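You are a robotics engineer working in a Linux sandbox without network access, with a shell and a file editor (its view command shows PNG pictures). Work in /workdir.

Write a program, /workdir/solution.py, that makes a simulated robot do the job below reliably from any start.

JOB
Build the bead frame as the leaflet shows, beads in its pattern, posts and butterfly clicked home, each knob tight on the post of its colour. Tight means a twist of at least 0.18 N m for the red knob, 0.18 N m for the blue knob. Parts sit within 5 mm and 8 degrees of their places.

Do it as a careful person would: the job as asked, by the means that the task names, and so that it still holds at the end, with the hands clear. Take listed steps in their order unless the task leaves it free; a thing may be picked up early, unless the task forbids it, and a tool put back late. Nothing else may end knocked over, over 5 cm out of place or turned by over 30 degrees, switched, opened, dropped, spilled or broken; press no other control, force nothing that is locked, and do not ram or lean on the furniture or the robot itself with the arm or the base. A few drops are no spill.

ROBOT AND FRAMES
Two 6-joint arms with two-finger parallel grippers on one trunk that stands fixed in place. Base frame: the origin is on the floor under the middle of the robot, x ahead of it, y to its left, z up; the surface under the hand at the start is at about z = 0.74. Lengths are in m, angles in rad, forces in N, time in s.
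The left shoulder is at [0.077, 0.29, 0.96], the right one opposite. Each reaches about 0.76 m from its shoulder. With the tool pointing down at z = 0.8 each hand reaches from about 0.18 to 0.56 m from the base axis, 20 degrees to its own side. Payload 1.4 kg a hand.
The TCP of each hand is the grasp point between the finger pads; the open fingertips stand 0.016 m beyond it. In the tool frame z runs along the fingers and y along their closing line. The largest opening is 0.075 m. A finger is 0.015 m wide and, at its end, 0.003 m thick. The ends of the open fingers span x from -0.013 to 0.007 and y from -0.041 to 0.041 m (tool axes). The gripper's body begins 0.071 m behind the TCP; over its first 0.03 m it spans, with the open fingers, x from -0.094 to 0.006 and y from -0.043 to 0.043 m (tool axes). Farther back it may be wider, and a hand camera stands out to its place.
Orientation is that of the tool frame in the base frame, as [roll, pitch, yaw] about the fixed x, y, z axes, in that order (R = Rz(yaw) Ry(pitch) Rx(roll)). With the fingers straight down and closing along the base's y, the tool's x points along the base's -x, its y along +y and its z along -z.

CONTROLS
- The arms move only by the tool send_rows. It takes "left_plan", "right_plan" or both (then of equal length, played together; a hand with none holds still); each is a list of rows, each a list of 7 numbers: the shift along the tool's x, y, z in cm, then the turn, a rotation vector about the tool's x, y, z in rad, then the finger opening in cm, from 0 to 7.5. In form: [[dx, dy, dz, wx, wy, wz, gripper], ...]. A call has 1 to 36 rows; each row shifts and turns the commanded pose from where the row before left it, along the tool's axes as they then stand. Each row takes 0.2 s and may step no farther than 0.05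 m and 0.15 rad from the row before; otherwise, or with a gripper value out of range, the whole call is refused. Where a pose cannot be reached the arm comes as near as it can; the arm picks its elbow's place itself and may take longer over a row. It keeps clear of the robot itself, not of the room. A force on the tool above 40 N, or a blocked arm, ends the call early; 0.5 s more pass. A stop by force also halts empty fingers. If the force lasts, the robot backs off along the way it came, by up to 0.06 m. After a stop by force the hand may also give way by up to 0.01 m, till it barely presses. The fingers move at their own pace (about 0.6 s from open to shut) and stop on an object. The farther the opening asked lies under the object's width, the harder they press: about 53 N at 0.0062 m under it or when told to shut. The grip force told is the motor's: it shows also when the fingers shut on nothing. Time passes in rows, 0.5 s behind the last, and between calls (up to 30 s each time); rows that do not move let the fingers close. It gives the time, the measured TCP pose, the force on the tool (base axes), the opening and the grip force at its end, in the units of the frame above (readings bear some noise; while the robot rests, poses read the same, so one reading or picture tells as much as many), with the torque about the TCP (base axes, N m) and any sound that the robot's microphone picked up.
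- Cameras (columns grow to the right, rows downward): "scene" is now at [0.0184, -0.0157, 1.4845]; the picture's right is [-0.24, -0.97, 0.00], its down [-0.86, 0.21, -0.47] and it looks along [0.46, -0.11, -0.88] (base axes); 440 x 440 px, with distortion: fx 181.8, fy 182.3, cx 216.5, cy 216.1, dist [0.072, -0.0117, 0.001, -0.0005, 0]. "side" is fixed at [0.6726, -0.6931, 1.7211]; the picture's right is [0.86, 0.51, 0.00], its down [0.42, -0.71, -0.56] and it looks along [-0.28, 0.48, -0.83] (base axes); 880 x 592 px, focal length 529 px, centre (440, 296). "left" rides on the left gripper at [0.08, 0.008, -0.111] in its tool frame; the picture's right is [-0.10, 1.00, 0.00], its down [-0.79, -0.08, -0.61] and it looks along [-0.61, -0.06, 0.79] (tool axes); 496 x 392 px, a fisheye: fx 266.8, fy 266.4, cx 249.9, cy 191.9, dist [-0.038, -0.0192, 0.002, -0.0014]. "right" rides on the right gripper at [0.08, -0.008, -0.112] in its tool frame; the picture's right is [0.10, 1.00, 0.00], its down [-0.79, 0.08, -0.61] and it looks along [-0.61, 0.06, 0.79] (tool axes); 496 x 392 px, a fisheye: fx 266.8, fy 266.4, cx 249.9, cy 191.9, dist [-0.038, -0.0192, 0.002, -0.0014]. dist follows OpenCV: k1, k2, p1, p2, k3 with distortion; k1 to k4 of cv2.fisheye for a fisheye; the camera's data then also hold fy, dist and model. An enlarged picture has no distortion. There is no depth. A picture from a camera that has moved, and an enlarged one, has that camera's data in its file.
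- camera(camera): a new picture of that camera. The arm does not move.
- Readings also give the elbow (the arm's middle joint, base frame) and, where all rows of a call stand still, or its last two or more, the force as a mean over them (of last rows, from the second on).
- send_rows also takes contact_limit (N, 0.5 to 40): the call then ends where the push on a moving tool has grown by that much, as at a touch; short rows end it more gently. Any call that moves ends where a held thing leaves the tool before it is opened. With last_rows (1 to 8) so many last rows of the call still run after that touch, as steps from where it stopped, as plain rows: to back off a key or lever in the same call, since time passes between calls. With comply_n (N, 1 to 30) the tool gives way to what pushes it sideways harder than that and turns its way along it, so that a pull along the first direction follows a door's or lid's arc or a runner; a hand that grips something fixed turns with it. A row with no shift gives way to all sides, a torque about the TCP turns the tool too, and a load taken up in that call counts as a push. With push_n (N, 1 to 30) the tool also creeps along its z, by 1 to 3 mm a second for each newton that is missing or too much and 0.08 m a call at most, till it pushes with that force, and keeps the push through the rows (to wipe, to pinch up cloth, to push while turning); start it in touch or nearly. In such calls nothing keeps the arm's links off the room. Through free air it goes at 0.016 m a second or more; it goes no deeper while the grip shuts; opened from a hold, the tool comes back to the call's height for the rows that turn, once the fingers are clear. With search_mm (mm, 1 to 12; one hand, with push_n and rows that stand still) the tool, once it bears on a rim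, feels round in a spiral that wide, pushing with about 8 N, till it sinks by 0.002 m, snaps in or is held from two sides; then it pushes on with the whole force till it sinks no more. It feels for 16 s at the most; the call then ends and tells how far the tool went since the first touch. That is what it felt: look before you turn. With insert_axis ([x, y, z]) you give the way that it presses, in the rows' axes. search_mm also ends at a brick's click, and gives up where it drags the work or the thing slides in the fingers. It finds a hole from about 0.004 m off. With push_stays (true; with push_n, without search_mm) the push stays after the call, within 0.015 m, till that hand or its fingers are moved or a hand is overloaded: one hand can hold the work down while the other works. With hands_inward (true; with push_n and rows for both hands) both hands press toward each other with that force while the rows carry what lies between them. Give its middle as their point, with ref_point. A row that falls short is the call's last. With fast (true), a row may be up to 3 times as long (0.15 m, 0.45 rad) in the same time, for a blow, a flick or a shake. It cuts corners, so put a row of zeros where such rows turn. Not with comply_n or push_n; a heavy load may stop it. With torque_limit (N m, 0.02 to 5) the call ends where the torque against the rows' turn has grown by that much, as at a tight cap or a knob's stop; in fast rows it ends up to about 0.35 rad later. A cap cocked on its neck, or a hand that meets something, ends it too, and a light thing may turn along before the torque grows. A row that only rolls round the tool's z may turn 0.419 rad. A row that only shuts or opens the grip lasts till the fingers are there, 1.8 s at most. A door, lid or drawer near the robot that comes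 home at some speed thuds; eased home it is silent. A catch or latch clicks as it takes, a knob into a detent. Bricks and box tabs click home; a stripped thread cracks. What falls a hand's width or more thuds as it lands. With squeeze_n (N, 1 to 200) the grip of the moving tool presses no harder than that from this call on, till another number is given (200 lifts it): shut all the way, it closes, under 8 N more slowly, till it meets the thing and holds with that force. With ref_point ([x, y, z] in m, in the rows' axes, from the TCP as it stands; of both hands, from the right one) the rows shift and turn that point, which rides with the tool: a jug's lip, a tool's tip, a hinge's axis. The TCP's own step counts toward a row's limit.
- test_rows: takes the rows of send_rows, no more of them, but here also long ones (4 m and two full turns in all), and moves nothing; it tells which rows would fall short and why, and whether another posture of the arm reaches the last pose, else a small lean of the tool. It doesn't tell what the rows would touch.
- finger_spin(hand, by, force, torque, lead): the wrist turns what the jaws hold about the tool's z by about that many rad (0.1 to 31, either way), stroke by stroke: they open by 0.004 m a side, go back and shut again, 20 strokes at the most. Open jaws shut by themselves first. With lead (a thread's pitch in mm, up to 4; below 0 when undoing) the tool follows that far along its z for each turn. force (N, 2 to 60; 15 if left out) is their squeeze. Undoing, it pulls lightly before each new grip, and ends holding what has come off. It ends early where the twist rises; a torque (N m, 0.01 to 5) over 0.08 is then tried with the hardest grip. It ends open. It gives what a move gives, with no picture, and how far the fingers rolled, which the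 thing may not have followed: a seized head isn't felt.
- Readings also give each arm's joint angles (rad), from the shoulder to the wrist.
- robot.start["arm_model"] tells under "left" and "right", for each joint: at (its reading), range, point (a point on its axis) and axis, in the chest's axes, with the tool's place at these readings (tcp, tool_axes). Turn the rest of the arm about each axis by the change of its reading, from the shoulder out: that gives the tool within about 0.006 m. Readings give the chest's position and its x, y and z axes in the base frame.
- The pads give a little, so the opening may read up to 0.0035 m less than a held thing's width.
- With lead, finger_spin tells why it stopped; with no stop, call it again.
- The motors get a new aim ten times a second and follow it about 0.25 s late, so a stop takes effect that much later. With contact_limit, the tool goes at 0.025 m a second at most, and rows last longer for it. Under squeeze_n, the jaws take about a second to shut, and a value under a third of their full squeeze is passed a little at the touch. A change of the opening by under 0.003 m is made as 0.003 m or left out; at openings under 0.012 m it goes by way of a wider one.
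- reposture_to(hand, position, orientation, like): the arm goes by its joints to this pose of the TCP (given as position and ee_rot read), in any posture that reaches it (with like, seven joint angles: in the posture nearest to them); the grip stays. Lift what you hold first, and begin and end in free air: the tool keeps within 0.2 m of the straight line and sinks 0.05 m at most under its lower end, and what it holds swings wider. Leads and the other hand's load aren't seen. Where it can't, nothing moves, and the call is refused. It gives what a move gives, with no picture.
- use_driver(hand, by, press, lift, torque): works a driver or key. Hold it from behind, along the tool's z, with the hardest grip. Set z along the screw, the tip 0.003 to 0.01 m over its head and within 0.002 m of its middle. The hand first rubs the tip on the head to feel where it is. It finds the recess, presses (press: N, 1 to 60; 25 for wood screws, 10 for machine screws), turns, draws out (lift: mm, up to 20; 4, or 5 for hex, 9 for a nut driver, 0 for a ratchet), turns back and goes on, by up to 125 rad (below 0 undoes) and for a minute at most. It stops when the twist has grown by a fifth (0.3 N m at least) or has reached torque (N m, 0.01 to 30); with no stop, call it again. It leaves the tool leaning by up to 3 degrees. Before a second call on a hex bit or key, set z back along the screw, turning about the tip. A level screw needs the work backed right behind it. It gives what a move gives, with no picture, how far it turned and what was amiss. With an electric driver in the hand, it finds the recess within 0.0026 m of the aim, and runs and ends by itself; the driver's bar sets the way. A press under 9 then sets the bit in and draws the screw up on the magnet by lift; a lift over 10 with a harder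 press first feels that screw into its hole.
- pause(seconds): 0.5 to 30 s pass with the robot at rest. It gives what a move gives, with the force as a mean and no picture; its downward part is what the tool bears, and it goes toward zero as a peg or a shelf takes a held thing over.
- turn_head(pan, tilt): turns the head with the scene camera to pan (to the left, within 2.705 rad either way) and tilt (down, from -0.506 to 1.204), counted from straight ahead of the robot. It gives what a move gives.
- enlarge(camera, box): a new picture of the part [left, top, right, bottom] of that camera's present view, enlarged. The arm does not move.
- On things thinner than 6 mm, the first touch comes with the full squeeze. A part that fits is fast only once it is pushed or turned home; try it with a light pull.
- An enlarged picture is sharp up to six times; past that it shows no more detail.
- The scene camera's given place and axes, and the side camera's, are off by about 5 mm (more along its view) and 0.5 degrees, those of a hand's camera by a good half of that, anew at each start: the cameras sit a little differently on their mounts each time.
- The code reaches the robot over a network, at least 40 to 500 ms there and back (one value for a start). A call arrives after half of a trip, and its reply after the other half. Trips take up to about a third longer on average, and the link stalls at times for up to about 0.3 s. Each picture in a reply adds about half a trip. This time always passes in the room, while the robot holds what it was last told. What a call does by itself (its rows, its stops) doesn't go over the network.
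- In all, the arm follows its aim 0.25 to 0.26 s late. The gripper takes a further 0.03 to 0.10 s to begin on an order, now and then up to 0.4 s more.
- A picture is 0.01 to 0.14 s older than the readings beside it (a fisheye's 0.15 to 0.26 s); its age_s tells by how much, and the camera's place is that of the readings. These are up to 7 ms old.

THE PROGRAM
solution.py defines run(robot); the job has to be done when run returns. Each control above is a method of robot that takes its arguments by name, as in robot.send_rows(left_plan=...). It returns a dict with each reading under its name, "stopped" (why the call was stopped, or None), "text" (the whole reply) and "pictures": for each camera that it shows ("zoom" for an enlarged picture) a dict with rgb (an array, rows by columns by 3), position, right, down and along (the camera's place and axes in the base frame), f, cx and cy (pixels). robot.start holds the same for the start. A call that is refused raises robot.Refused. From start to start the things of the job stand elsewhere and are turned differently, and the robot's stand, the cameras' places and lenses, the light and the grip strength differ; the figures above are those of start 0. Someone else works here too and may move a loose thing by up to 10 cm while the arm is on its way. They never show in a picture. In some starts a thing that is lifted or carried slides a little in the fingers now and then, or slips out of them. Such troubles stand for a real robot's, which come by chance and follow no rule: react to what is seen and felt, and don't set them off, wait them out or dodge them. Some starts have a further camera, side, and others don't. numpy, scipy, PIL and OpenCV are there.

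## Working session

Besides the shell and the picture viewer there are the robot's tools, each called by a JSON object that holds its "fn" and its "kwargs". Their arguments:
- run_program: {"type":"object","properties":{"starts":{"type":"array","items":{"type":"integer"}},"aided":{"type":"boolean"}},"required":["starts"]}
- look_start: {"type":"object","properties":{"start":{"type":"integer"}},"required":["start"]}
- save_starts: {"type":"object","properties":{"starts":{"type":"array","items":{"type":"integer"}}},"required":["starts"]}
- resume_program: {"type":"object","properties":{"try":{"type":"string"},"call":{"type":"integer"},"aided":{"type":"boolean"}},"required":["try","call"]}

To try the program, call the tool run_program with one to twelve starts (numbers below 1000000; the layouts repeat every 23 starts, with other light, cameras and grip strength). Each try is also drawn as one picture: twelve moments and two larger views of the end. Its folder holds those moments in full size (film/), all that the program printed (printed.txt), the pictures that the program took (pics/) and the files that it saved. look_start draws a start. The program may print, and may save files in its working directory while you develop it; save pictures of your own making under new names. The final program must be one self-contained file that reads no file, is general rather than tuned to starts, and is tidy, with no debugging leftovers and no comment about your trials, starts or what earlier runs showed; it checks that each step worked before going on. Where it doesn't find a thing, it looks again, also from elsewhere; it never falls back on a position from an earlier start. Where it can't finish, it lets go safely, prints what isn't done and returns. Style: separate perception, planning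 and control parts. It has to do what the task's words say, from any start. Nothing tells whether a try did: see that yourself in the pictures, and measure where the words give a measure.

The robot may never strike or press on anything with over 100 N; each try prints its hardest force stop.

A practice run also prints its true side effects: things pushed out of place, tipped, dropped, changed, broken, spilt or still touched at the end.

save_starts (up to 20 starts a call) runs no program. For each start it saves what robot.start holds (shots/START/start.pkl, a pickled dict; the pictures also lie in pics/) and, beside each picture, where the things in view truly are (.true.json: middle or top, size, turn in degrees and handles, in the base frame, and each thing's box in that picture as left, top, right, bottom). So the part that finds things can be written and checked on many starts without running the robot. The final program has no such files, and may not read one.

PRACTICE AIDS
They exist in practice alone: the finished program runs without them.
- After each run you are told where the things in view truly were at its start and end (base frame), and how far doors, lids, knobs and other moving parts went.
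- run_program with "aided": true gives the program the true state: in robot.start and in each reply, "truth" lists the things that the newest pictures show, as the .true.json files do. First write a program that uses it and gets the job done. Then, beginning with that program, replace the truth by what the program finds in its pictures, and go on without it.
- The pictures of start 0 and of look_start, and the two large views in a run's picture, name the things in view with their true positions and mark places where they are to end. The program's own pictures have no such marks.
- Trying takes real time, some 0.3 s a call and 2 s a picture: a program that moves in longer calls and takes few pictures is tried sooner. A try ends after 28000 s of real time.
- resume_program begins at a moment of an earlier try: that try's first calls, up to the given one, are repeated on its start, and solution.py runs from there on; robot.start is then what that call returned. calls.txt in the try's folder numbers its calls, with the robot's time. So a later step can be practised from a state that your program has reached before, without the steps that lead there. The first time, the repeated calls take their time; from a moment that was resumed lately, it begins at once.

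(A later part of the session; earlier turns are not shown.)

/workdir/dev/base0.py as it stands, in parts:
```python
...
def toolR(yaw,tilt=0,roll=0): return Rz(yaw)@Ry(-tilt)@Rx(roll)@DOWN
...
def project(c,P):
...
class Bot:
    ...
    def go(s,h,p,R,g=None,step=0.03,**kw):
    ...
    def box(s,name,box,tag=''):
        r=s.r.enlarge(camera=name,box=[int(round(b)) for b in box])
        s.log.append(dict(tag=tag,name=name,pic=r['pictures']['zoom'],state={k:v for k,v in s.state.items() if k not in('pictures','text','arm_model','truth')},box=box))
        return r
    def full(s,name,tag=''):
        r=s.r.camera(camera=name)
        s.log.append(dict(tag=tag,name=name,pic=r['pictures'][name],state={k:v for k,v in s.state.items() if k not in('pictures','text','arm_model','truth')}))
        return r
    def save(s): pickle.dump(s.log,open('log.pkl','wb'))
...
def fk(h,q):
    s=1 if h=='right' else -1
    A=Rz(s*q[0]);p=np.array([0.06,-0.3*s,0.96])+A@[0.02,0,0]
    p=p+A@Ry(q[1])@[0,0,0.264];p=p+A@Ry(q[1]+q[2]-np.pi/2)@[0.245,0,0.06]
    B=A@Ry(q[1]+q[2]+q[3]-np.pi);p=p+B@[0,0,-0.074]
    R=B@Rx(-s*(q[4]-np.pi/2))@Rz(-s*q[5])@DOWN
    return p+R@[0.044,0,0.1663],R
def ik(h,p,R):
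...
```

View /tmp/m1.png

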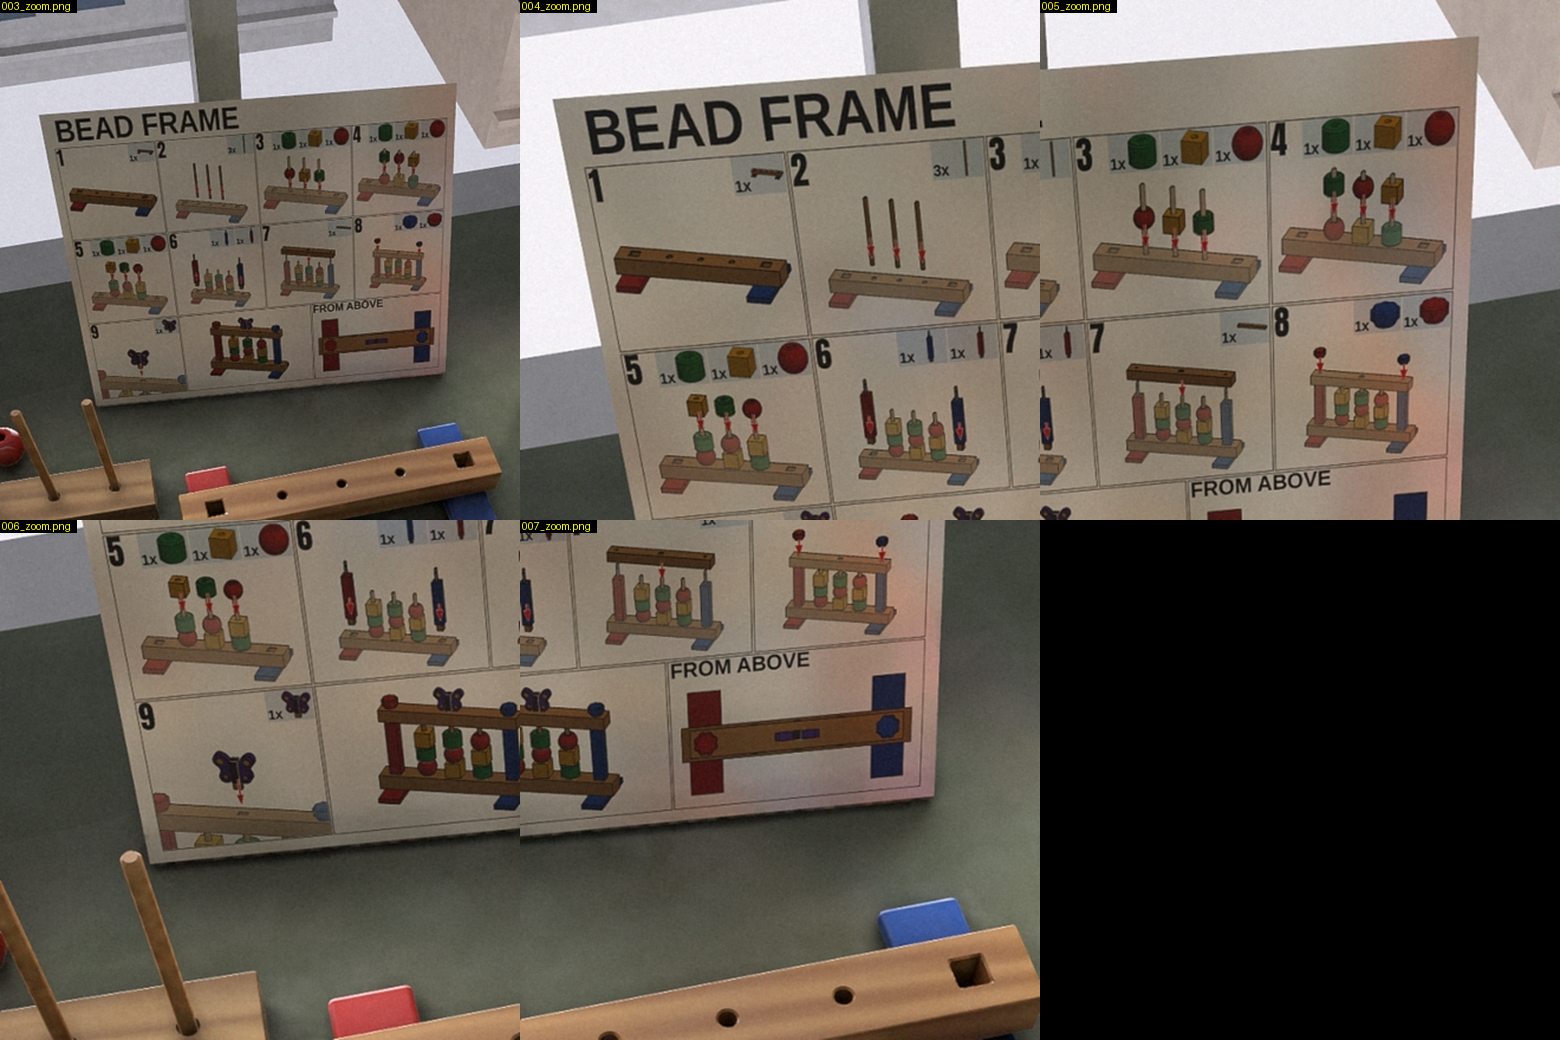

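```bash
cd /workdir; cat dev/base0.py > solution.py; cat >> solution.py <<'EOF'

def run(robot):
    b=Bot(robot)
    h='right'
    R=toolR(np.radians(89),0)
    b.go(h,[0.40,-0.183,0.92],R)
    b.go(h,[0.468,-0.183,0.86],R)
    b.go(h,[0.468,-0.183,0.775],R,step=0.015)
    r=robot.send_rows(right_plan=[[0,0,0,0,0,0,0]]); b.g[h]=0
    print(r['text'][:600])
    r=b.go(h,[0.468,-0.183,0.82],R,step=0.01);print(r['text'][:600])
    b.full('scene');b.full('side')
    r=b.go(h,[0.53,-0.183,0.82],R,step=0.01)
    r=b.go(h,[0.53,-0.183,0.775],R,step=0.01)
    r=robot.send_rows(right_plan=[[0,0,0,0,0,0,7.5]]); b.g[h]=7.5
    r=b.go(h,[0.50,-0.183,0.90],R)
    r=b.go(h,[0.35,-0.25,0.92],toolR(0,0))
    # nudge the rod stand sideways with closed fingers
    h='left'
    R=toolR(0,0.3)
    b.go(h,[0.40,0.12,0.95],R,g=0)
    b.go(h,[0.46,0.15,0.90],R)
    b.go(h,[0.46,0.15,0.775],R)
    r=b.go(h,[0.52,0.15,0.775],R,step=0.005,contact_limit=20);print(r['text'][:600])
    b.full('side')
    b.go(h,[0.44,0.15,0.80],R)
    b.go(h,[0.40,0.15,0.95],R)
    b.save()
EOF
```

```text
(no output)
```

{"fn": "run_program", "kwargs": {"starts": [0], "aided": true}}

```text
start 0: the program ran to its end; ended at 33 s after 19 calls; force stops 0; side effects: none; picture: runs/010_start0/film.png
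truly, at the start (base frame, m): frame base middle [0.468, -0.183, 0.762], turned -91.0 degrees; wooden rod middle [0.537, 0.181, 0.827], turned 177.0 degrees; wooden rod middle [0.534, 0.116, 0.827], turned 177.0 degrees; wooden rod middle [0.531, 0.051, 0.827], turned 177.0 degrees; ball bead middle [0.288, -0.102, 0.757], turned -140.0 degrees; ball bead middle [0.399, 0.05, 0.757], turned -10.0 degrees; ball bead middle [0.624, 0.166, 0.757], turned -168.0 degrees; cube bead middle [0.289, 0.246, 0.757], turned -87.0 degrees; cube bead middle [0.319, 0.364, 0.757], turned 53.0 degrees; cube bead middle [0.502, 0.268, 0.757], turned -24.0 degrees; drum bead middle [0.478, 0.343, 0.757], turned -124.0 degrees; drum bead middle [0.228, 0.032, 0.757], turned 132.0 degrees; drum bead middle [0.369, 0.294, 0.757], turned 169.0 degrees; top rail middle [0.247, -0.426, 0.754], turned -82.0 degrees; red post middle [0.524, -0.452, 0.843], turned -101.0 degrees; red knob middle [0.352, -0.306, 0.75], turned 63.0 degrees
truly, at the end (base frame, m): frame base middle [0.529, -0.181, 0.762], turned -91.0 degrees; wooden rod middle [0.559, 0.183, 0.827], turned 166.0 degrees; wooden rod middle [0.553, 0.117, 0.827], turned 170.0 degrees; wooden rod middle [0.539, 0.054, 0.827], turned 172.0 degrees; ball bead middle [0.288, -0.102, 0.757], turned -140.0 degrees; ball bead middle [0.399, 0.05, 0.757], turned -10.0 degrees; ball bead middle [0.624, 0.166, 0.757], turned -168.0 degrees; cube bead middle [0.289, 0.246, 0.757], turned -87.0 degrees; cube bead middle [0.319, 0.364, 0.757], turned 53.0 degrees; cube bead middle [0.502, 0.268, 0.757], turned -24.0 degrees; drum bead middle [0.478, 0.343, 0.757], turned -124.0 degrees; drum bead middle [0.228, 0.032, 0.757], turned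 132.0 degrees; drum bead middle [0.369, 0.294, 0.757], turned 169.0 degrees; top rail middle [0.247, -0.426, 0.754], turned -82.0 degrees; red post middle [0.524, -0.452, 0.843], turned -101.0 degrees; red knob middle [0.352, -0.306, 0.75], turned 63.0 degrees
t: 8.4
left_position: [0.3108, 0.1197, 0.9734]
left_ee_rot: [-3.137, -0.004, 3.137]
left_ft_force: [-0.7, 0.5, -0.7]
left_mean force: [-0.59, 0.17, -0.17]
left_moment: [0.0, -0.04, 0.0]
left_width: 0.075
left_finger_force: 0.0
left_joint angles: [0.546, 0.283, 0.0, 1.529, 1.332, 1.566, 0.541]
left_elbow: [0.14, 0.2508, 1.2129]
right_position: [0.4676, -0.1828, 0.7758]
right_ee_rot: [3.135, -0.002, -1.59]
right_ft_force: [-3.7, -0.5, 2.3]
right_mean force: [-1.81, -0.15, 2.39]
right_moment: [-0.03, 0.35, -0.04]
right_width: 0.0499
right_finger_force: 53.1
right_joint angles: [0.377, 0.848, 0.0,
go right [ 0.468 -0.183  0.82 ] None 0.0064 t: 10.2
left_position: [0.3108, 0.1197, 0.9734]
left_ee_rot: [-3.137, -0.004, 3.137]
left_ft_force: [-0.5, -0.3, -0.8]
left_moment: [-0.02, 0.0, 0.04]
left_width: 0.075
left_finger_force: 0.2
left_joint angles: [0.546, 0.283, 0.0, 1.529, 1.332, 1.566, 0.541]
left_elbow: [0.14, 0.2508, 1.2129]
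right_
t: 10.2
left_position: [0.3108, 0.1197, 0.9734]
left_ee_rot: [-3.137, -0.004, 3.137]
left_ft_force: [-0.5, -0.3, -0.8]
left_moment: [-0.02, 0.0, 0.04]
left_width: 0.075
left_finger_force: 0.2
left_joint angles: [0.546, 0.283, 0.0, 1.529, 1.332, 1.566, 0.541]
left_elbow: [0.14, 0.2508, 1.2129]
right_position: [0.467, -0.1814, 0.8139]
right_ee_rot: [3.129, 0.007, -1.59]
right_ft_force: [1.7, 0.6, -8.0]
right_moment: [0.01, -0.06, 0.02]
right_width: 0.0499
right_finger_force: 52.6
right_joint angles: [0.375, 0.785, 0.0, 1.401, 0.965, 1.56, -1.176]
right_elbow: [0.2518, -0.2242, 1.147]
right joint
t: 29.6
left_position: [0.518, 0.1503, 0.776]
left_ee_rot: [3.138, 0.297, -3.138]
left_ft_force: [-8.8, 2.7, 2.2]
left_moment: [0.0, -0.18, 0.0]
left_width: 0.0
left_finger_force: 37.4
left_joint angles: [0.321, 0.897, 0.0, 1.346, 0.616, 1.669, 0.312]
left_elbow: [0.2751, 0.228, 1.1251]
right_position: [0.3501, -0.2512, 0.9238]
right_ee_rot: [-3.131, 0.005, -3.135]
right_ft_force: [3.4, 0.1, 0.3]
right_moment: [0.0, 0.05, 0.04]
right_width: 0.075
right_finger_force: 0.1
right_joint angles: [0.152, 0.267, 0.0, 1.745, 1.126, 1.583, 0.145]
right_elbow: [0.1479, -0.2861, 1.215]
left joints allow a
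```

```bash
cd /workdir
cat dev/t.py | head -70; python3 - <<'EOF'
import pickle,numpy as np,json,glob
L=pickle.load(open('/workdir/runs/008_start0/log.pkl','rb'))
print([(i,e['tag']) for i,e in enumerate(L)])
e=L[20];print({k:(v if k!='rgb' else v.shape) for k,v in e['pic'].items()});print(e['state'],e['box'])
zs=set()
for s in range(23):
    for f in glob.glob(f'/workdir/shots/{s}/pics/*.true.json'):
        for t in json.load(open(f))['things']:
            if 'bead' in t['name']: zs.add(tuple(t['foot_top_z']))
print(zs)
EOF
```

```text
from vis0 import *
from scipy.optimize import least_squares
res=pickle.load(open('/tmp/cal2.pkl','rb'))
def frames(h,q):
    s=1 if h=='right' else -1
    A=Rz(s*q[0]);p1=np.array([0.06,-0.3*s,0.96]);p2=p1+A@[0.02,0,0]
    p3=p2+A@Ry(q[1])@[0,0,0.264];p4=p3+A@Ry(q[1]+q[2]-np.pi/2)@[0.245,0,0.06]
    B=A@Ry(q[1]+q[2]+q[3]-np.pi);p5=p4+B@[0,0,-0.074]
    R=B@Rx(-s*(q[4]-np.pi/2))@Rz(-s*q[5])@DOWN
    return [p1,p2,p3,p4,p5,p5],[np.array([0,0,s]),A[:,1],A[:,1],A[:,1],-s*B[:,0],s*R[:,2]],R
def torque(h,q):
    P,A,R=frames(h,q)
    ms=[(1.2,1,(P[1]+P[2])/2),(1.0,2,(P[2]+P[3])/2),(0.45,3,P[3]*0.5+P[4]*0.5),(0.4,4,P[4]+R[:,2]*0.02),(0.65,5,P[4]+R[:,2]*0.07)]
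    return np.array([sum(np.cross(c-P[j],[0,0,-9.81*m])@A[j] for m,k,c in ms if k>=j) for j in range(6)])
D=[]
qprev=None
for e,M,H in res:
    p,R=pose(e['state'],'right');q=ik('right',p,R);C=campose(e['pic'])
    mount=inv(T(R,p))@C
    D.append((q,torque('right',q),M,H,mount,np.sign(np.where(abs(q-qprev)>0.01,q-qprev,0)) if qprev is not None else np.zeros(6),C,T(R,p)));qprev=q
print(np.array([d[1] for d in D])[:16].round(2))
def run(useflex,usedir,usesign,usebase=0):
    def f(x,full=False):
        off,mt,b,fl,bl,sg,bt=x[:6],x[6:12],x[12:15],x[15:21],x[21:27],x[27:33],x[33:39]
        B=T(Rz(np.radians(-91)+b[2]),[0.468+b[0],-0.183+b[1],0.74]);r=[];o=[]
        for q,tau,M,H,mount,dr,C,tool in D:
            p,R=fk('right',q+off+fl*tau+bl*dr+sg*np.tanh(tau/0.1))
            Cp=expm(bt)@T(R,p)@mount@expm(mt);Ct=B@inv(M)
            tp=Cp@inv(mount);tt=Ct@inv(mount)
            d=np.r_[tt[:3,3]-tp[:3,3],Rot.from_matrix(tt[:3,:3]@tp[:3,:3].T).as_rotvec()];o.append(d*[1e3,1e3,1e3,57.3,57.3,57.3])
            r.append(d/([0.0005]*3+[0.002]*3))
        if full: return np.array(o)
        pri=np.r_[[0.05]*6,[0.003]*3,[0.005]*3,[0.001,0.001,0.01],[0.02*useflex+1e-7]*6,[0.01*usedir+1e-7]*6,[0.01*usesign+1e-7]*6,[0.005*usebase+1e-7]*6]
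        return np.r_[np.concatenate(r),x/pri]
    s=least_squares(f,np.zeros(39),x_scale=1e-3);x=s.x;o=f(x,True)
    print('==',useflex,usedir,usesign,usebase,'cost',s.cost,'rms',o.std(0).round(2))
    print('off',np.degrees(x[:6]).round(2),'mt',(x[6:12]*1e3).round(1),'b',(x[12:15]*1e3).round(1));print('flex mrad/Nm',(x[15:21]*1e3).round(1),'dir',(x[21:27]*1e3).round(1),'sign',(x[27:33]*1e3).round(1),'base',(x[33:]*1e3).round(1))
    return o
run(0,0,0);run(1,0,0);o=run(1,1,0);run(1,1,1);run(1,1,1,1)
print(o.round(1)[:16])
[(0, 'rail'), (1, 'posts'), (2, 'posttop'), (3, 'fly'), (4, 'grip'), (5, 'grip'), (6, 'grip'), (7, 'grip'), (8, 'grip'), (9, 'grip'), (10, 'grip'), (11, 'tips'), (12, 'tips'), (13, 'tips'), (14, 'tips'), (15, 'cal0'), (16, 'cal1'), (17, 'cal2'), (18, 'cal3'), (19, 'cal4'), (20, 'cal5'), (21, 'cal6'), (22, 'cal7'), (23, 'cal8'), (24, 'cal9'), (25, 'cal10'), (26, 'cal11'), (27, 'cal12'), (28, 'cal13'), (29, 'cal14'), (30, 'cal15'), (31, 'cal16'), (32, 'cal17'), (33, 'cal18'), (34, 'cal19'), (35, 'cal20'), (36, 'cal21'), (37, 'cal22'), (38, 'cal23'), (39, 'cal24'), (40, 'cal25'), (41, 'cal26'), (42, 'cal27'), (43, 'cal28'), (44, 'cal29'), (45, 'cal30'), (46, 'cal31'), (47, 'calfull'), (48, 'close'), (49, 'close'), (50, 'close')]
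{'position': array([ 0.4078, -0.0629,  1.04  ]), 'right': array([ 0.9626,  0.2709, -0.0039]), 'down': array([ 0.2166, -0.7607,  0.612 ]), 'along': array([ 0.1628, -0.59  , -0.7908]), 'f': 251.4, 'cx': 184.6, 'cy': 342.9, 'age_s': 0.178, 'rgb': (496, 496, 3)}
{'stopped': None, 't': 57.1, 'left_position': [0.2509, 0.5006, 1.0], 'left_ee_rot': [-3.137, 0.009, -2.65], 'left_ft_force': [-1.3, -0.7, 0.0], 'left_moment': [-0.03, -0.02, -0.02], 'left_width': 0.075, 'left_finger_force': 0.1, 'left_joint angles': [-0.771, 0.176, 0.0, 1.553, 1.407, 1.564, -0.278], 'left_elbow': [0.1079, 0.3459, 1.2199], 'right_position': [0.4288, -0.1407, 0.9283], 'right_ee_rot': [-3.138, 0.0, 1.747], 'right_ft_force': [7.5, 3.4, 0.5], 'right_moment': [0.02, 0.1, 0.08], 'right_width': 0.075, 'right_finger_force': 0.0, 'right_joint angles': [0.3, 0.487, 0.0, 1.421, 1.236, 1.571, 1.695], 'right_elbow': [0.1971, -0.258, 1.1928], 'chest position': [-0.0, 0.0, 0.96], 'chest axes': [[1.0, 0.0, 0.0], [0.0, 1.0, 0.0], [0.0, 0.0, 1.0]], 'head pan, tilt': [-0.237, 1.077], "left joints allow a turn about the tool's z of": [1.745, -2.443], "right joints allow a turn about the tool's z of": [0.349, -3.84], 'left_mean force': [-1.02, 0.37, 0.1], 'right_mean force': [0.37, 0.44, -0.01]} [np.float64(117.95419428625038), 0, np.float64(431.8934974106461), np.float64(299.92683331378674)]
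{(0.74, 0.775)}
```

```bash
cd /workdir; cat dev/base0.py > solution.py; cat >> solution.py <<'EOF'

def jpath(h,q0,q1,n):
    out=[];p,R=fk(h,q0)
    for t in np.linspace(0,1,n+1)[1:]:
        p1,R1=fk(h,q0+(q1-q0)*t)
        out.append([float(x) for x in list(R.T@(p1-p)*100)+list(Rot.from_matrix(R.T@R1).as_rotvec())+[7.5]]);p,R=p1,R1
    return out
def run(robot):
    b=Bot(robot)
    park=np.array([-1.6,-0.1,1.75,1.4,1.57,0])
    q={h:ik(h,*b.cmd[h]) for h in b.cmd}
    n=int(max(np.abs(park-q[h]).max() for h in q)/0.085)+1
    r=robot.send_rows(left_plan=jpath('left',q['left'],park,n),right_plan=jpath('right',q['right'],park,n));b.state.update(r)
    r=robot.turn_head(pan=-0.15,tilt=1.0);b.state.update(r)
    r=b.full('scene','full');c=r['pictures']['scene']
    def tile(lo,hi,tag):
        P=np.array([[x,y,z] for x in(lo[0],hi[0]) for y in(lo[1],hi[1]) for z in(lo[2],hi[2])])
        u=project(c,P);m=(u.min(0)+u.max(0))/2;w=(u.max(0)-u.min(0)).max()/2+2
        m=np.clip(m,w,440-w)
        b.box('scene',[m[0]-w,m[1]-w,m[0]+w,m[1]+w],tag)
    for x in(0.10,0.50):
        for y in(-1.0,-0.6,-0.2,0.2):
            tile((x,y,0.74),(x+0.42,y+0.42,0.74),'survey')
    for y in(-0.6,-0.35,-0.1,0.15):
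        tile((0.66,y,0.74),(0.70,y+0.27,0.90),'leaf')
        tile((0.72,y,0.88),(0.80,y+0.27,1.06),'leaf')
    b.log.append(dict(tag='start',pics=robot.start['pictures']))
    b.save()
EOF
```

```text
(no output)
```

{"fn": "run_program", "kwargs": {"starts": [23,36,37,38,39,40,41,42,43,44,45]}}

```text
start 23: the program ran to its end; ended at 13 s after 19 calls; force stops 0; side effects: none; picture: runs/011_start23/film.png
truly, at the start (base frame, m): frame base middle [0.468, -0.183, 0.762], turned -91.0 degrees; wooden rod middle [0.537, 0.181, 0.827], turned 177.0 degrees; wooden rod middle [0.534, 0.116, 0.827], turned 177.0 degrees; wooden rod middle [0.531, 0.051, 0.827], turned 177.0 degrees; ball bead middle [0.288, -0.102, 0.757], turned -140.0 degrees; ball bead middle [0.399, 0.05, 0.757], turned -10.0 degrees; ball bead middle [0.624, 0.166, 0.757], turned -168.0 degrees; cube bead middle [0.289, 0.246, 0.757], turned -87.0 degrees; cube bead middle [0.319, 0.364, 0.757], turned 53.0 degrees; cube bead middle [0.502, 0.268, 0.757], turned -24.0 degrees; drum bead middle [0.478, 0.343, 0.757], turned -124.0 degrees; drum bead middle [0.228, 0.032, 0.757], turned 132.0 degrees; drum bead middle [0.369, 0.294, 0.757], turned 169.0 degrees; top rail middle [0.247, -0.426, 0.754], turned -82.0 degrees; red post middle [0.524, -0.452, 0.843], turned -101.0 degrees; red knob middle [0.352, -0.306, 0.75], turned 63.0 degrees
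truly, at the end (base frame, m): frame base middle [0.468, -0.183, 0.762], turned -91.0 degrees; wooden rod middle [0.537, 0.181, 0.827], turned 177.0 degrees; wooden rod middle [0.534, 0.116, 0.827], turned 177.0 degrees; wooden rod middle [0.531, 0.051, 0.827], turned 177.0 degrees; ball bead middle [0.288, -0.102, 0.757], turned -140.0 degrees; ball bead middle [0.399, 0.05, 0.757], turned -10.0 degrees; ball bead middle [0.624, 0.166, 0.757], turned -168.0 degrees; cube bead middle [0.289, 0.246, 0.757], turned -87.0 degrees; cube bead middle [0.319, 0.364, 0.757], turned 53.0 degrees; cube bead middle [0.502, 0.268, 0.757], turned -24.0 degrees; drum bead middle [0.478, 0.343, 0.757], turned -124.0 degrees; drum bead middle [0.228, 0.032, 0.757], turned 132.0 degrees; drum bead middle [0.369, 0.294, 0.757], turned 169.0 degrees; top rail middle [0.247, -0.426, 0.754], turned -82.0 degrees; red post middle [0.524, -0.452, 0.843], turned -101.0 degrees; red knob middle [0.352, -0.306, 0.75], turned 63.0 degrees

start 36: the program ran to its end; ended at 12 s after 19 calls; force stops 0; side effects: none; picture: runs/011_start36/film.png
truly, at the start (base frame, m): frame base middle [0.521, -0.108, 0.762], turned -90.0 degrees; wooden rod middle [0.641, 0.274, 0.827], turned -160.0 degrees; wooden rod middle [0.664, 0.213, 0.827], turned -160.0 degrees; wooden rod middle [0.686, 0.152, 0.827], turned -160.0 degrees; ball bead middle [0.387, -0.065, 0.757], turned 73.0 degrees; ball bead middle [0.523, 0.109, 0.757], turned -71.0 degrees; ball bead middle [0.467, 0.262, 0.757], turned 96.0 degrees; cube bead middle [0.335, 0.349, 0.757], turned 37.0 degrees; cube bead middle [0.389, 0.264, 0.757], turned 87.0 degrees; cube bead middle [0.449, 0.373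, 0.757], turned 119.0 degrees; drum bead middle [0.309, -0.071, 0.757], turned 22.0 degrees; drum bead middle [0.342, 0.089, 0.757], turned -144.0 degrees; drum bead middle [0.463, 0.195, 0.757], turned -158.0 degrees; top rail middle [0.363, -0.33, 0.754], turned -83.0 degrees; red post middle [0.589, -0.373, 0.843], turned -91.0 degrees; red knob middle [0.277, -0.3, 0.75], turned 25.0 degrees
truly, at the end (base frame, m): frame base middle [0.521, -0.108, 0.762], turned -90.0 degrees; wooden rod middle [0.641, 0.274, 0.827], turned -160.0 degrees; wooden rod middle [0.664, 0.213, 0.827], turned -160.0 degrees; wooden rod middle [0.686, 0.152, 0.827], turned -160.0 degrees; ball bead middle [0.387, -0.065, 0.757], turned 73.0 degrees; ball bead middle [0.523, 0.109, 0.757], turned -71.0 degrees; ball bead middle [0.467, 0.262, 0.757], turned 96.0 degrees; cube bead middle [0.335, 0.349, 0.757], turned 37.0 degrees; cube bead middle [0.389, 0.264, 0.757], turned 87.0 degrees; cube bead middle [0.449, 0.373, 0.757], turned 119.0 degrees; drum bead middle [0.309, -0.071, 0.757], turned 22.0 degrees; drum bead middle [0.342, 0.089, 0.757], turned -144.0 degrees; drum bead middle [0.463, 0.195, 0.757], turned -158.0 degrees; top rail middle [0.363, -0.33, 0.754], turned -83.0 degrees; red post middle [0.589, -0.373, 0.843], turned -91.0 degrees; red knob middle [0.277, -0.3, 0.75], turned 25.0 degrees

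start 37: the program ran to its end; ended at 15 s after 19 calls; force stops 0; side effects: none; picture: runs/011_start37/film.png
truly, at the start (base frame, m): frame base middle [0.533, -0.077, 0.762], turned -90.0 degrees; wooden rod middle [0.606, 0.308, 0.827], turned 165.0 degrees; wooden rod middle [0.589, 0.245, 0.827], turned 165.0 degrees; wooden rod middle [0.573, 0.182, 0.827], turned 165.0 degrees; ball bead middle [0.401, 0.14, 0.757], turned -167.0 degrees; ball bead middle [0.335, -0.125, 0.757], turned 6.0 degrees; ball bead middle [0.311, 0.016, 0.757], turned 135.0 degrees; cube bead middle [0.313, 0.305, 0.757], turned -34.0 degrees; cube bead middle [0.464, 0.315, 0.757], turned 134.0 degrees; cube bead middle [0.41, -0.098, 0.757], turned -89.0 degrees; drum bead middle [0.331, 0.169, 0.757], turned 173.0 degrees; drum bead middle [0.421, 0.397, 0.757], turned -72.0 degrees; drum bead middle [0.421, 0.208, 0.757], turned -81.0 degrees; top rail middle [0.317, -0.339, 0.754], turned 101.0 degrees; red post middle [0.522, -0.32, 0.843], turned -85.0 degrees; red knob middle [0.43, -0.351, 0.75], turned 76.0 degrees
truly, at the end (base frame, m): frame base middle [0.533, -0.077, 0.762], turned -90.0 degrees; wooden rod middle [0.606, 0.308, 0.827], turned 165.0 degrees; wooden rod middle [0.589, 0.245, 0.827], turned 165.0 degrees; wooden rod middle [0.573, 0.182, 0.827], turned 165.0 degrees; ball bead middle [0.401, 0.14, 0.757], turned -167.0 degrees; ball bead middle [0.335, -0.125, 0.757], turned 6.0 degrees; ball bead middle [0.311, 0.016, 0.757], turned 135.0 degrees; cube bead middle [0.313, 0.305, 0.757], turned -34.0 degrees; cube bead middle [0.464, 0.315, 0.757], turned 134.0 degrees; cube bead middle [0.41, -0.098, 0.757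], turned -89.0 degrees; drum bead middle [0.331, 0.169, 0.757], turned 173.0 degrees; drum bead middle [0.421, 0.397, 0.757], turned -72.0 degrees; drum bead middle [0.421, 0.208, 0.757], turned -81.0 degrees; top rail middle [0.317, -0.339, 0.754], turned 101.0 degrees; red post middle [0.522, -0.32, 0.843], turned -85.0 degrees; red knob middle [0.43, -0.351, 0.75], turned 76.0 degrees

start 38: the program ran to its end; ended at 12 s after 19 calls; force stops 0; side effects: none; picture: runs/011_start38/film.png
truly, at the start (base frame, m): frame base middle [0.47, -0.078, 0.762], turned 89.0 degrees; wooden rod middle [0.564, 0.359, 0.827], turned 175.0 degrees; wooden rod middle [0.558, 0.295, 0.827], turned 175.0 degrees; wooden rod middle [0.553, 0.23, 0.827], turned 175.0 degrees; ball bead middle [0.47, 0.188, 0.757], turned 16.0 degrees; ball bead middle [0.299, -0.141, 0.757], turned -154.0 degrees; ball bead middle [0.324, -0.059, 0.757], turned 122.0 degrees; cube bead middle [0.508, 0.451, 0.757], turned 29.0 degrees; cube bead middle [0.347, 0.05, 0.757], turned -146.0 degrees; cube bead middle [0.301, 0.251, 0.757], turned -139.0 degrees; drum bead middle [0.335, 0.391, 0.757], turned -103.0 degrees; drum bead middle [0.377, 0.14, 0.757], turned -17.0 degrees; drum bead middle [0.421, 0.331, 0.757], turned -60.0 degrees; top rail middle [0.339, -0.35, 0.754], turned -93.0 degrees; red post middle [0.576, -0.333, 0.843], turned -93.0 degrees; red knob middle [0.482, -0.404, 0.75], turned -30.0 degrees
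truly, at the end (base frame, m): frame base middle [0.47, -0.078, 0.762], turned 89.0 degrees; wooden rod middle [0.564, 0.359, 0.827], turned 175.0 degrees; wooden rod middle [0.558, 0.295, 0.827], turned 175.0 degrees; wooden rod middle [0.553, 0.23, 0.827], turned 175.0 degrees; ball bead middle [0.47, 0.188, 0.757], turned 16.0 degrees; ball bead middle [0.299, -0.141, 0.757], turned -154.0 degrees; ball bead middle [0.324, -0.059, 0.757], turned 122.0 degrees; cube bead middle [0.508, 0.451, 0.757], turned 29.0 degrees; cube bead middle [0.347, 0.05, 0.757], turned -146.0 degrees; cube bead middle [0.301, 0.251, 0.757], turned -139.0 degrees; drum bead middle [0.335, 0.391, 0.757], turned -103.0 degrees; drum bead middle [0.377, 0.14, 0.757], turned -17.0 degrees; drum bead middle [0.421, 0.331, 0.757], turned -60.0 degrees; top rail middle [0.339, -0.35, 0.754], turned -93.0 degrees; red post middle [0.576, -0.333, 0.843], turned -93.0 degrees; red knob middle [0.482, -0.404, 0.75], turned -30.0 degrees

start 39: the program ran to its end; ended at 15 s after 19 calls; force stops 0; side effects: none; picture: runs/011_start39/film.png
truly, at the start (base frame, m): frame base middle [0.512, -0.074, 0.762], turned -89.0 degrees; wooden rod middle [0.639, 0.3, 0.827], turned -166.0 degrees; wooden rod middle [0.655, 0.237, 0.827], turned -166.0 degrees; wooden rod middle [0.671, 0.174, 0.827], turned -166.0 degrees; ball bead middle [0.381, -0.043, 0.757], turned -124.0 degrees; ball bead middle [0.358, 0.122, 0.757], turned 154.0 degrees; ball bead middle [0.312, 0.383, 0.757], turned 15.0 degrees; cube bead middle [0.546, 0.296, 0.757], turned -76.0 degrees; cube bead middle [0.479, 0.436, 0.757], turned -129.0 degrees; cube bead middle [0.3, -0.08, 0.757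], turned 113.0 degrees; drum bead middle [0.537, 0.195, 0.757], turned 123.0 degrees; drum bead middle [0.305, 0.009, 0.757], turned 164.0 degrees; drum bead middle [0.394, 0.324, 0.757], turned -62.0 degrees; top rail middle [0.313, -0.419, 0.754], turned 105.0 degrees; red post middle [0.451, -0.384, 0.843], turned -86.0 degrees; red knob middle [0.299, -0.15, 0.75], turned -140.0 degrees
truly, at the end (base frame, m): frame base middle [0.512, -0.074, 0.762], turned -89.0 degrees; wooden rod middle [0.639, 0.3, 0.827], turned -166.0 degrees; wooden rod middle [0.655, 0.237, 0.827], turned -166.0 degrees; wooden rod middle [0.671, 0.174, 0.827], turned -166.0 degrees; ball bead middle [0.381, -0.043, 0.757], turned -124.0 degrees; ball bead middle [0.358, 0.122, 0.757], turned 154.0 degrees; ball bead middle [0.312, 0.383, 0.757], turned 15.0 degrees; cube bead middle [0.546, 0.296, 0.757], turned -76.0 degrees; cube bead middle [0.479, 0.436, 0.757], turned -129.0 degrees; cube bead middle [0.3, -0.08, 0.757], turned 113.0 degrees; drum bead middle [0.537, 0.195, 0.757], turned 123.0 degrees; drum bead middle [0.305, 0.009, 0.757], turned 164.0 degrees; drum bead middle [0.394, 0.324, 0.757], turned -62.0 degrees; top rail middle [0.313, -0.419, 0.754], turned 105.0 degrees; red post middle [0.451, -0.384, 0.843], turned -86.0 degrees; red knob middle [0.299, -0.15, 0.75], turned -140.0 degrees

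start 40: the program ran to its end; ended at 7 s after 19 calls; force stops 0; side effects: none; picture: runs/011_start40/film.png
truly, at the start (base frame, m): frame base middle [0.502, -0.17, 0.762], turned -91.0 degrees; wooden rod middle [0.584, 0.194, 0.827], turned 180.0 degrees; wooden rod middle [0.584, 0.129, 0.827], turned 180.0 degrees; wooden rod middle [0.584, 0.064, 0.827], turned 180.0 degrees; ball bead middle [0.501, 0.119, 0.757], turned 57.0 degrees; ball bead middle [0.298, -0.153, 0.757], turned -166.0 degrees; ball bead middle [0.566, 0.313, 0.757], turned 17.0 degrees; cube bead middle [0.309, 0.205, 0.757], turned 30.0 degrees; cube bead middle [0.384, 0.375, 0.757], turned 53.0 degrees; cube bead middle [0.494, 0.042, 0.757], turned 152.0 degrees; drum bead middle [0.365, -0.042, 0.757], turned 143.0 degrees; drum bead middle [0.41, 0.193, 0.757], turned 1.0 degrees; drum bead middle [0.749, 0.211, 0.757], turned 54.0 degrees; top rail middle [0.336, -0.488, 0.754], turned -71.0 degrees; red post middle [0.539, -0.413, 0.843], turned -116.0 degrees; red knob middle [0.613, -0.161, 0.75], turned 91.0 degrees
truly, at the end (base frame, m): frame base middle [0.502, -0.17, 0.762], turned -91.0 degrees; wooden rod middle [0.584, 0.194, 0.827], turned 180.0 degrees; wooden rod middle [0.584, 0.129, 0.827], turned 180.0 degrees; wooden rod middle [0.584, 0.064, 0.827], turned 180.0 degrees; ball bead middle [0.501, 0.119, 0.757], turned 57.0 degrees; ball bead middle [0.298, -0.153, 0.757], turned -166.0 degrees; ball bead middle [0.566, 0.313, 0.757], turned 17.0 degrees; cube bead middle [0.309, 0.205, 0.757], turned 30.0 degrees; cube bead middle [0.384, 0.375, 0.757], turned 53.0 degrees; cube bead middle [0.494, 0.042, 0.757], turned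 152.0 degrees; drum bead middle [0.365, -0.042, 0.757], turned 143.0 degrees; drum bead middle [0.41, 0.193, 0.757], turned 1.0 degrees; drum bead middle [0.749, 0.211, 0.757], turned 54.0 degrees; top rail middle [0.336, -0.488, 0.754], turned -71.0 degrees; red post middle [0.539, -0.413, 0.843], turned -116.0 degrees; red knob middle [0.613, -0.161, 0.75], turned 91.0 degrees

start 41: the program ran to its end; ended at 9 s after 19 calls; force stops 0; side effects: none; picture: runs/011_start41/film.png
truly, at the start (base frame, m): frame base middle [0.489, -0.011, 0.762], turned -94.0 degrees; wooden rod middle [0.501, 0.393, 0.827], turned -174.0 degrees; wooden rod middle [0.509, 0.328, 0.827], turned -174.0 degrees; wooden rod middle [0.516, 0.264, 0.827], turned -174.0 degrees; ball bead middle [0.322, 0.171, 0.757], turned -10.0 degrees; ball bead middle [0.402, 0.248, 0.757], turned 83.0 degrees; ball bead middle [0.617, 0.41, 0.757], turned -81.0 degrees; cube bead middle [0.411, 0.322, 0.757], turned 151.0 degrees; cube bead middle [0.317, 0.299, 0.757], turned 99.0 degrees; cube bead middle [0.243, 0.107, 0.757], turned 92.0 degrees; drum bead middle [0.35, 0.086, 0.757], turned 73.0 degrees; drum bead middle [0.367, 0.439, 0.757], turned -125.0 degrees; drum bead middle [0.269, 0.422, 0.757], turned 137.0 degrees; top rail middle [0.326, -0.4, 0.754], turned -81.0 degrees; red post middle [0.53, -0.302, 0.843], turned -62.0 degrees; red knob middle [0.369, 0.022, 0.75], turned 90.0 degrees
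truly, at the end (base frame, m): frame base middle [0.489, -0.011, 0.762], turned -94.0 degrees; wooden rod middle [0.501, 0.393, 0.827], turned -174.0 degrees; wooden rod middle [0.509, 0.328, 0.827], turned -174.0 degrees; wooden rod middle [0.516, 0.264, 0.827], turned -174.0 degrees; ball bead middle [0.322, 0.171, 0.757], turned -10.0 degrees; ball bead middle [0.402, 0.248, 0.757], turned 83.0 degrees; ball bead middle [0.617, 0.41, 0.757], turned -81.0 degrees; cube bead middle [0.411, 0.322, 0.757], turned 151.0 degrees; cube bead middle [0.317, 0.299, 0.757], turned 99.0 degrees; cube bead middle [0.243, 0.107, 0.757], turned 92.0 degrees; drum bead middle [0.35, 0.086, 0.757], turned 73.0 degrees; drum bead middle [0.367, 0.439, 0.757], turned -125.0 degrees; drum bead middle [0.269, 0.422, 0.757], turned 137.0 degrees; top rail middle [0.326, -0.4, 0.754], turned -81.0 degrees; red post middle [0.53, -0.302, 0.843], turned -62.0 degrees; red knob middle [0.369, 0.022, 0.75], turned 90.0 degrees

start 42: the program ran to its end; ended at 13 s after 19 calls; force stops 0; side effects: none; picture: runs/011_start42/film.png
truly, at the start (base frame, m): frame base middle [0.535, -0.038, 0.762], turned -95.0 degrees; wooden rod middle [0.569, 0.335, 0.827], turned 173.0 degrees; wooden rod middle [0.561, 0.271, 0.827], turned 173.0 degrees; wooden rod middle [0.554, 0.206, 0.827], turned 173.0 degrees; ball bead middle [0.316, 0.472, 0.757], turned 55.0 degrees; ball bead middle [0.363, 0.073, 0.757], turned 53.0 degrees; ball bead middle [0.396, 0.227, 0.757], turned 133.0 degrees; cube bead middle [0.575, 0.448, 0.757], turned 86.0 degrees; cube bead middle [0.402, -0.002, 0.757], turned 171.0 degrees; cube bead middle [0.702, 0.161, 0.757], turned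 68.0 degrees; drum bead middle [0.309, 0.163, 0.757], turned 41.0 degrees; drum bead middle [0.341, 0.339, 0.757], turned -15.0 degrees; drum bead middle [0.478, 0.334, 0.757], turned 89.0 degrees; top rail middle [0.375, -0.219, 0.754], turned -94.0 degrees; red post middle [0.539, -0.363, 0.843], turned -110.0 degrees; red knob middle [0.296, -0.049, 0.75], turned 148.0 degrees
truly, at the end (base frame, m): frame base middle [0.535, -0.038, 0.762], turned -95.0 degrees; wooden rod middle [0.569, 0.335, 0.827], turned 173.0 degrees; wooden rod middle [0.561, 0.271, 0.827], turned 173.0 degrees; wooden rod middle [0.554, 0.206, 0.827], turned 173.0 degrees; ball bead middle [0.316, 0.472, 0.757], turned 55.0 degrees; ball bead middle [0.363, 0.073, 0.757], turned 53.0 degrees; ball bead middle [0.396, 0.227, 0.757], turned 133.0 degrees; cube bead middle [0.575, 0.448, 0.757], turned 86.0 degrees; cube bead middle [0.402, -0.002, 0.757], turned 171.0 degrees; cube bead middle [0.702, 0.161, 0.757], turned 68.0 degrees; drum bead middle [0.309, 0.163, 0.757], turned 41.0 degrees; drum bead middle [0.341, 0.339, 0.757], turned -15.0 degrees; drum bead middle [0.478, 0.334, 0.757], turned 89.0 degrees; top rail middle [0.375, -0.219, 0.754], turned -94.0 degrees; red post middle [0.539, -0.363, 0.843], turned -110.0 degrees; red knob middle [0.296, -0.049, 0.75], turned 148.0 degrees

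start 43: the program ran to its end; ended at 12 s after 19 calls; force stops 0; side effects: none; picture: runs/011_start43/film.png
truly, at the start (base frame, m): frame base middle [0.5, -0.005, 0.762], turned -90.0 degrees; wooden rod middle [0.607, 0.411, 0.827], turned 171.0 degrees; wooden rod middle [0.597, 0.347, 0.827], turned 171.0 degrees; wooden rod middle [0.588, 0.282, 0.827], turned 171.0 degrees; ball bead middle [0.451, 0.318, 0.757], turned 86.0 degrees; ball bead middle [0.364, -0.069, 0.757], turned 80.0 degrees; ball bead middle [0.387, 0.459, 0.757], turned 127.0 degrees; cube bead middle [0.355, 0.159, 0.757], turned -163.0 degrees; cube bead middle [0.499, 0.494, 0.757], turned 139.0 degrees; cube bead middle [0.378, 0.019, 0.757], turned -82.0 degrees; drum bead middle [0.326, 0.246, 0.757], turned -24.0 degrees; drum bead middle [0.413, 0.246, 0.757], turned 10.0 degrees; drum bead middle [0.495, 0.212, 0.757], turned -67.0 degrees; top rail middle [0.313, -0.279, 0.754], turned -81.0 degrees; red post middle [0.663, -0.277, 0.843], turned -94.0 degrees; red knob middle [0.523, -0.234, 0.75], turned 169.0 degrees
truly, at the end (base frame, m): frame base middle [0.5, -0.005, 0.762], turned -90.0 degrees; wooden rod middle [0.607, 0.411, 0.827], turned 171.0 degrees; wooden rod middle [0.597, 0.347, 0.827], turned 171.0 degrees; wooden rod middle [0.588, 0.282, 0.827], turned 171.0 degrees; ball bead middle [0.451, 0.318, 0.757], turned 86.0 degrees; ball bead middle [0.364, -0.069, 0.757], turned 80.0 degrees; ball bead middle [0.387, 0.459, 0.757], turned 127.0 degrees; cube bead middle [0.355, 0.159, 0.757], turned -163.0 degrees; cube bead middle [0.499, 0.494, 0.757], turned 139.0 degrees; cube bead middle [0.378, 0.019, 0.757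], turned -82.0 degrees; drum bead middle [0.326, 0.246, 0.757], turned -24.0 degrees; drum bead middle [0.413, 0.246, 0.757], turned 10.0 degrees; drum bead middle [0.495, 0.212, 0.757], turned -67.0 degrees; top rail middle [0.313, -0.279, 0.754], turned -81.0 degrees; red post middle [0.663, -0.277, 0.843], turned -94.0 degrees; red knob middle [0.523, -0.234, 0.75], turned 169.0 degrees

start 44: the program ran to its end; ended at 9 s after 19 calls; force stops 0; side effects: none; picture: runs/011_start44/film.png
truly, at the start (base frame, m): frame base middle [0.528, -0.144, 0.762], turned 99.0 degrees; wooden rod middle [0.575, 0.23, 0.827], turned 176.0 degrees; wooden rod middle [0.571, 0.165, 0.827], turned 176.0 degrees; wooden rod middle [0.567, 0.1, 0.827], turned 176.0 degrees; ball bead middle [0.36, 0.303, 0.757], turned 104.0 degrees; ball bead middle [0.472, 0.258, 0.757], turned 29.0 degrees; ball bead middle [0.341, -0.036, 0.757], turned -21.0 degrees; cube bead middle [0.36, -0.133, 0.757], turned -174.0 degrees; cube bead middle [0.358, 0.369, 0.757], turned 21.0 degrees; cube bead middle [0.696, 0.285, 0.757], turned -67.0 degrees; drum bead middle [0.363, 0.107, 0.757], turned -117.0 degrees; drum bead middle [0.35, 0.19, 0.757], turned -87.0 degrees; drum bead middle [0.534, 0.364, 0.757], turned -58.0 degrees; top rail middle [0.364, -0.429, 0.754], turned 89.0 degrees; red post middle [0.6, -0.418, 0.843], turned -102.0 degrees; red knob middle [0.299, -0.176, 0.75], turned -35.0 degrees
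truly, at the end (base frame, m): frame base middle [0.528, -0.144, 0.762], turned 99.0 degrees; wooden rod middle [0.575, 0.23, 0.827], turned 176.0 degrees; wooden rod middle [0.571, 0.165, 0.827], turned 176.0 degrees; wooden rod middle [0.567, 0.1, 0.827], turned 176.0 degrees; ball bead middle [0.36, 0.303, 0.757], turned 104.0 degrees; ball bead middle [0.472, 0.258, 0.757], turned 29.0 degrees; ball bead middle [0.341, -0.036, 0.757], turned -21.0 degrees; cube bead middle [0.36, -0.133, 0.757], turned -174.0 degrees; cube bead middle [0.358, 0.369, 0.757], turned 21.0 degrees; cube bead middle [0.696, 0.285, 0.757], turned -67.0 degrees; drum bead middle [0.363, 0.107, 0.757], turned -117.0 degrees; drum bead middle [0.35, 0.19, 0.757], turned -87.0 degrees; drum bead middle [0.534, 0.364, 0.757], turned -58.0 degrees; top rail middle [0.364, -0.429, 0.754], turned 89.0 degrees; red post middle [0.6, -0.418, 0.843], turned -102.0 degrees; red knob middle [0.299, -0.176, 0.75], turned -35.0 degrees

start 45: the program ran to its end; ended at 7 s after 19 calls; force stops 0; side effects: none; picture: runs/011_start45/film.png
truly, at the start (base frame, m): frame base middle [0.509, -0.142, 0.762], turned -78.0 degrees; wooden rod middle [0.58, 0.235, 0.827], turned 180.0 degrees; wooden rod middle [0.58, 0.17, 0.827], turned 180.0 degrees; wooden rod middle [0.58, 0.105, 0.827], turned 180.0 degrees; ball bead middle [0.392, 0.218, 0.757], turned 59.0 degrees; ball bead middle [0.494, 0.25, 0.757], turned 111.0 degrees; ball bead middle [0.496, 0.155, 0.757], turned 176.0 degrees; cube bead middle [0.323, 0.294, 0.757], turned 63.0 degrees; cube bead middle [0.334, -0.067, 0.757], turned 57.0 degrees; cube bead middle [0.436, 0.081, 0.757], turned -177.0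 degrees; drum bead middle [0.486, 0.321, 0.757], turned -7.0 degrees; drum bead middle [0.682, 0.279, 0.757], turned -57.0 degrees; drum bead middle [0.316, 0.19, 0.757], turned 55.0 degrees; top rail middle [0.322, -0.334, 0.754], turned -105.0 degrees; red post middle [0.608, -0.423, 0.843], turned -90.0 degrees; red knob middle [0.54, -0.476, 0.75], turned -166.0 degrees
truly, at the end (base frame, m): frame base middle [0.509, -0.142, 0.762], turned -78.0 degrees; wooden rod middle [0.58, 0.235, 0.827], turned 180.0 degrees; wooden rod middle [0.58, 0.17, 0.827], turned 180.0 degrees; wooden rod middle [0.58, 0.105, 0.827], turned 180.0 degrees; ball bead middle [0.392, 0.218, 0.757], turned 59.0 degrees; ball bead middle [0.494, 0.25, 0.757], turned 111.0 degrees; ball bead middle [0.496, 0.155, 0.757], turned 176.0 degrees; cube bead middle [0.323, 0.294, 0.757], turned 63.0 degrees; cube bead middle [0.334, -0.067, 0.757], turned 57.0 degrees; cube bead middle [0.436, 0.081, 0.757], turned -177.0 degrees; drum bead middle [0.486, 0.321, 0.757], turned -7.0 degrees; drum bead middle [0.682, 0.279, 0.757], turned -57.0 degrees; drum bead middle [0.316, 0.19, 0.757], turned 55.0 degrees; top rail middle [0.322, -0.334, 0.754], turned -105.0 degrees; red post middle [0.608, -0.423, 0.843], turned -90.0 degrees; red knob middle [0.54, -0.476, 0.75], turned -166.0 degrees
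```

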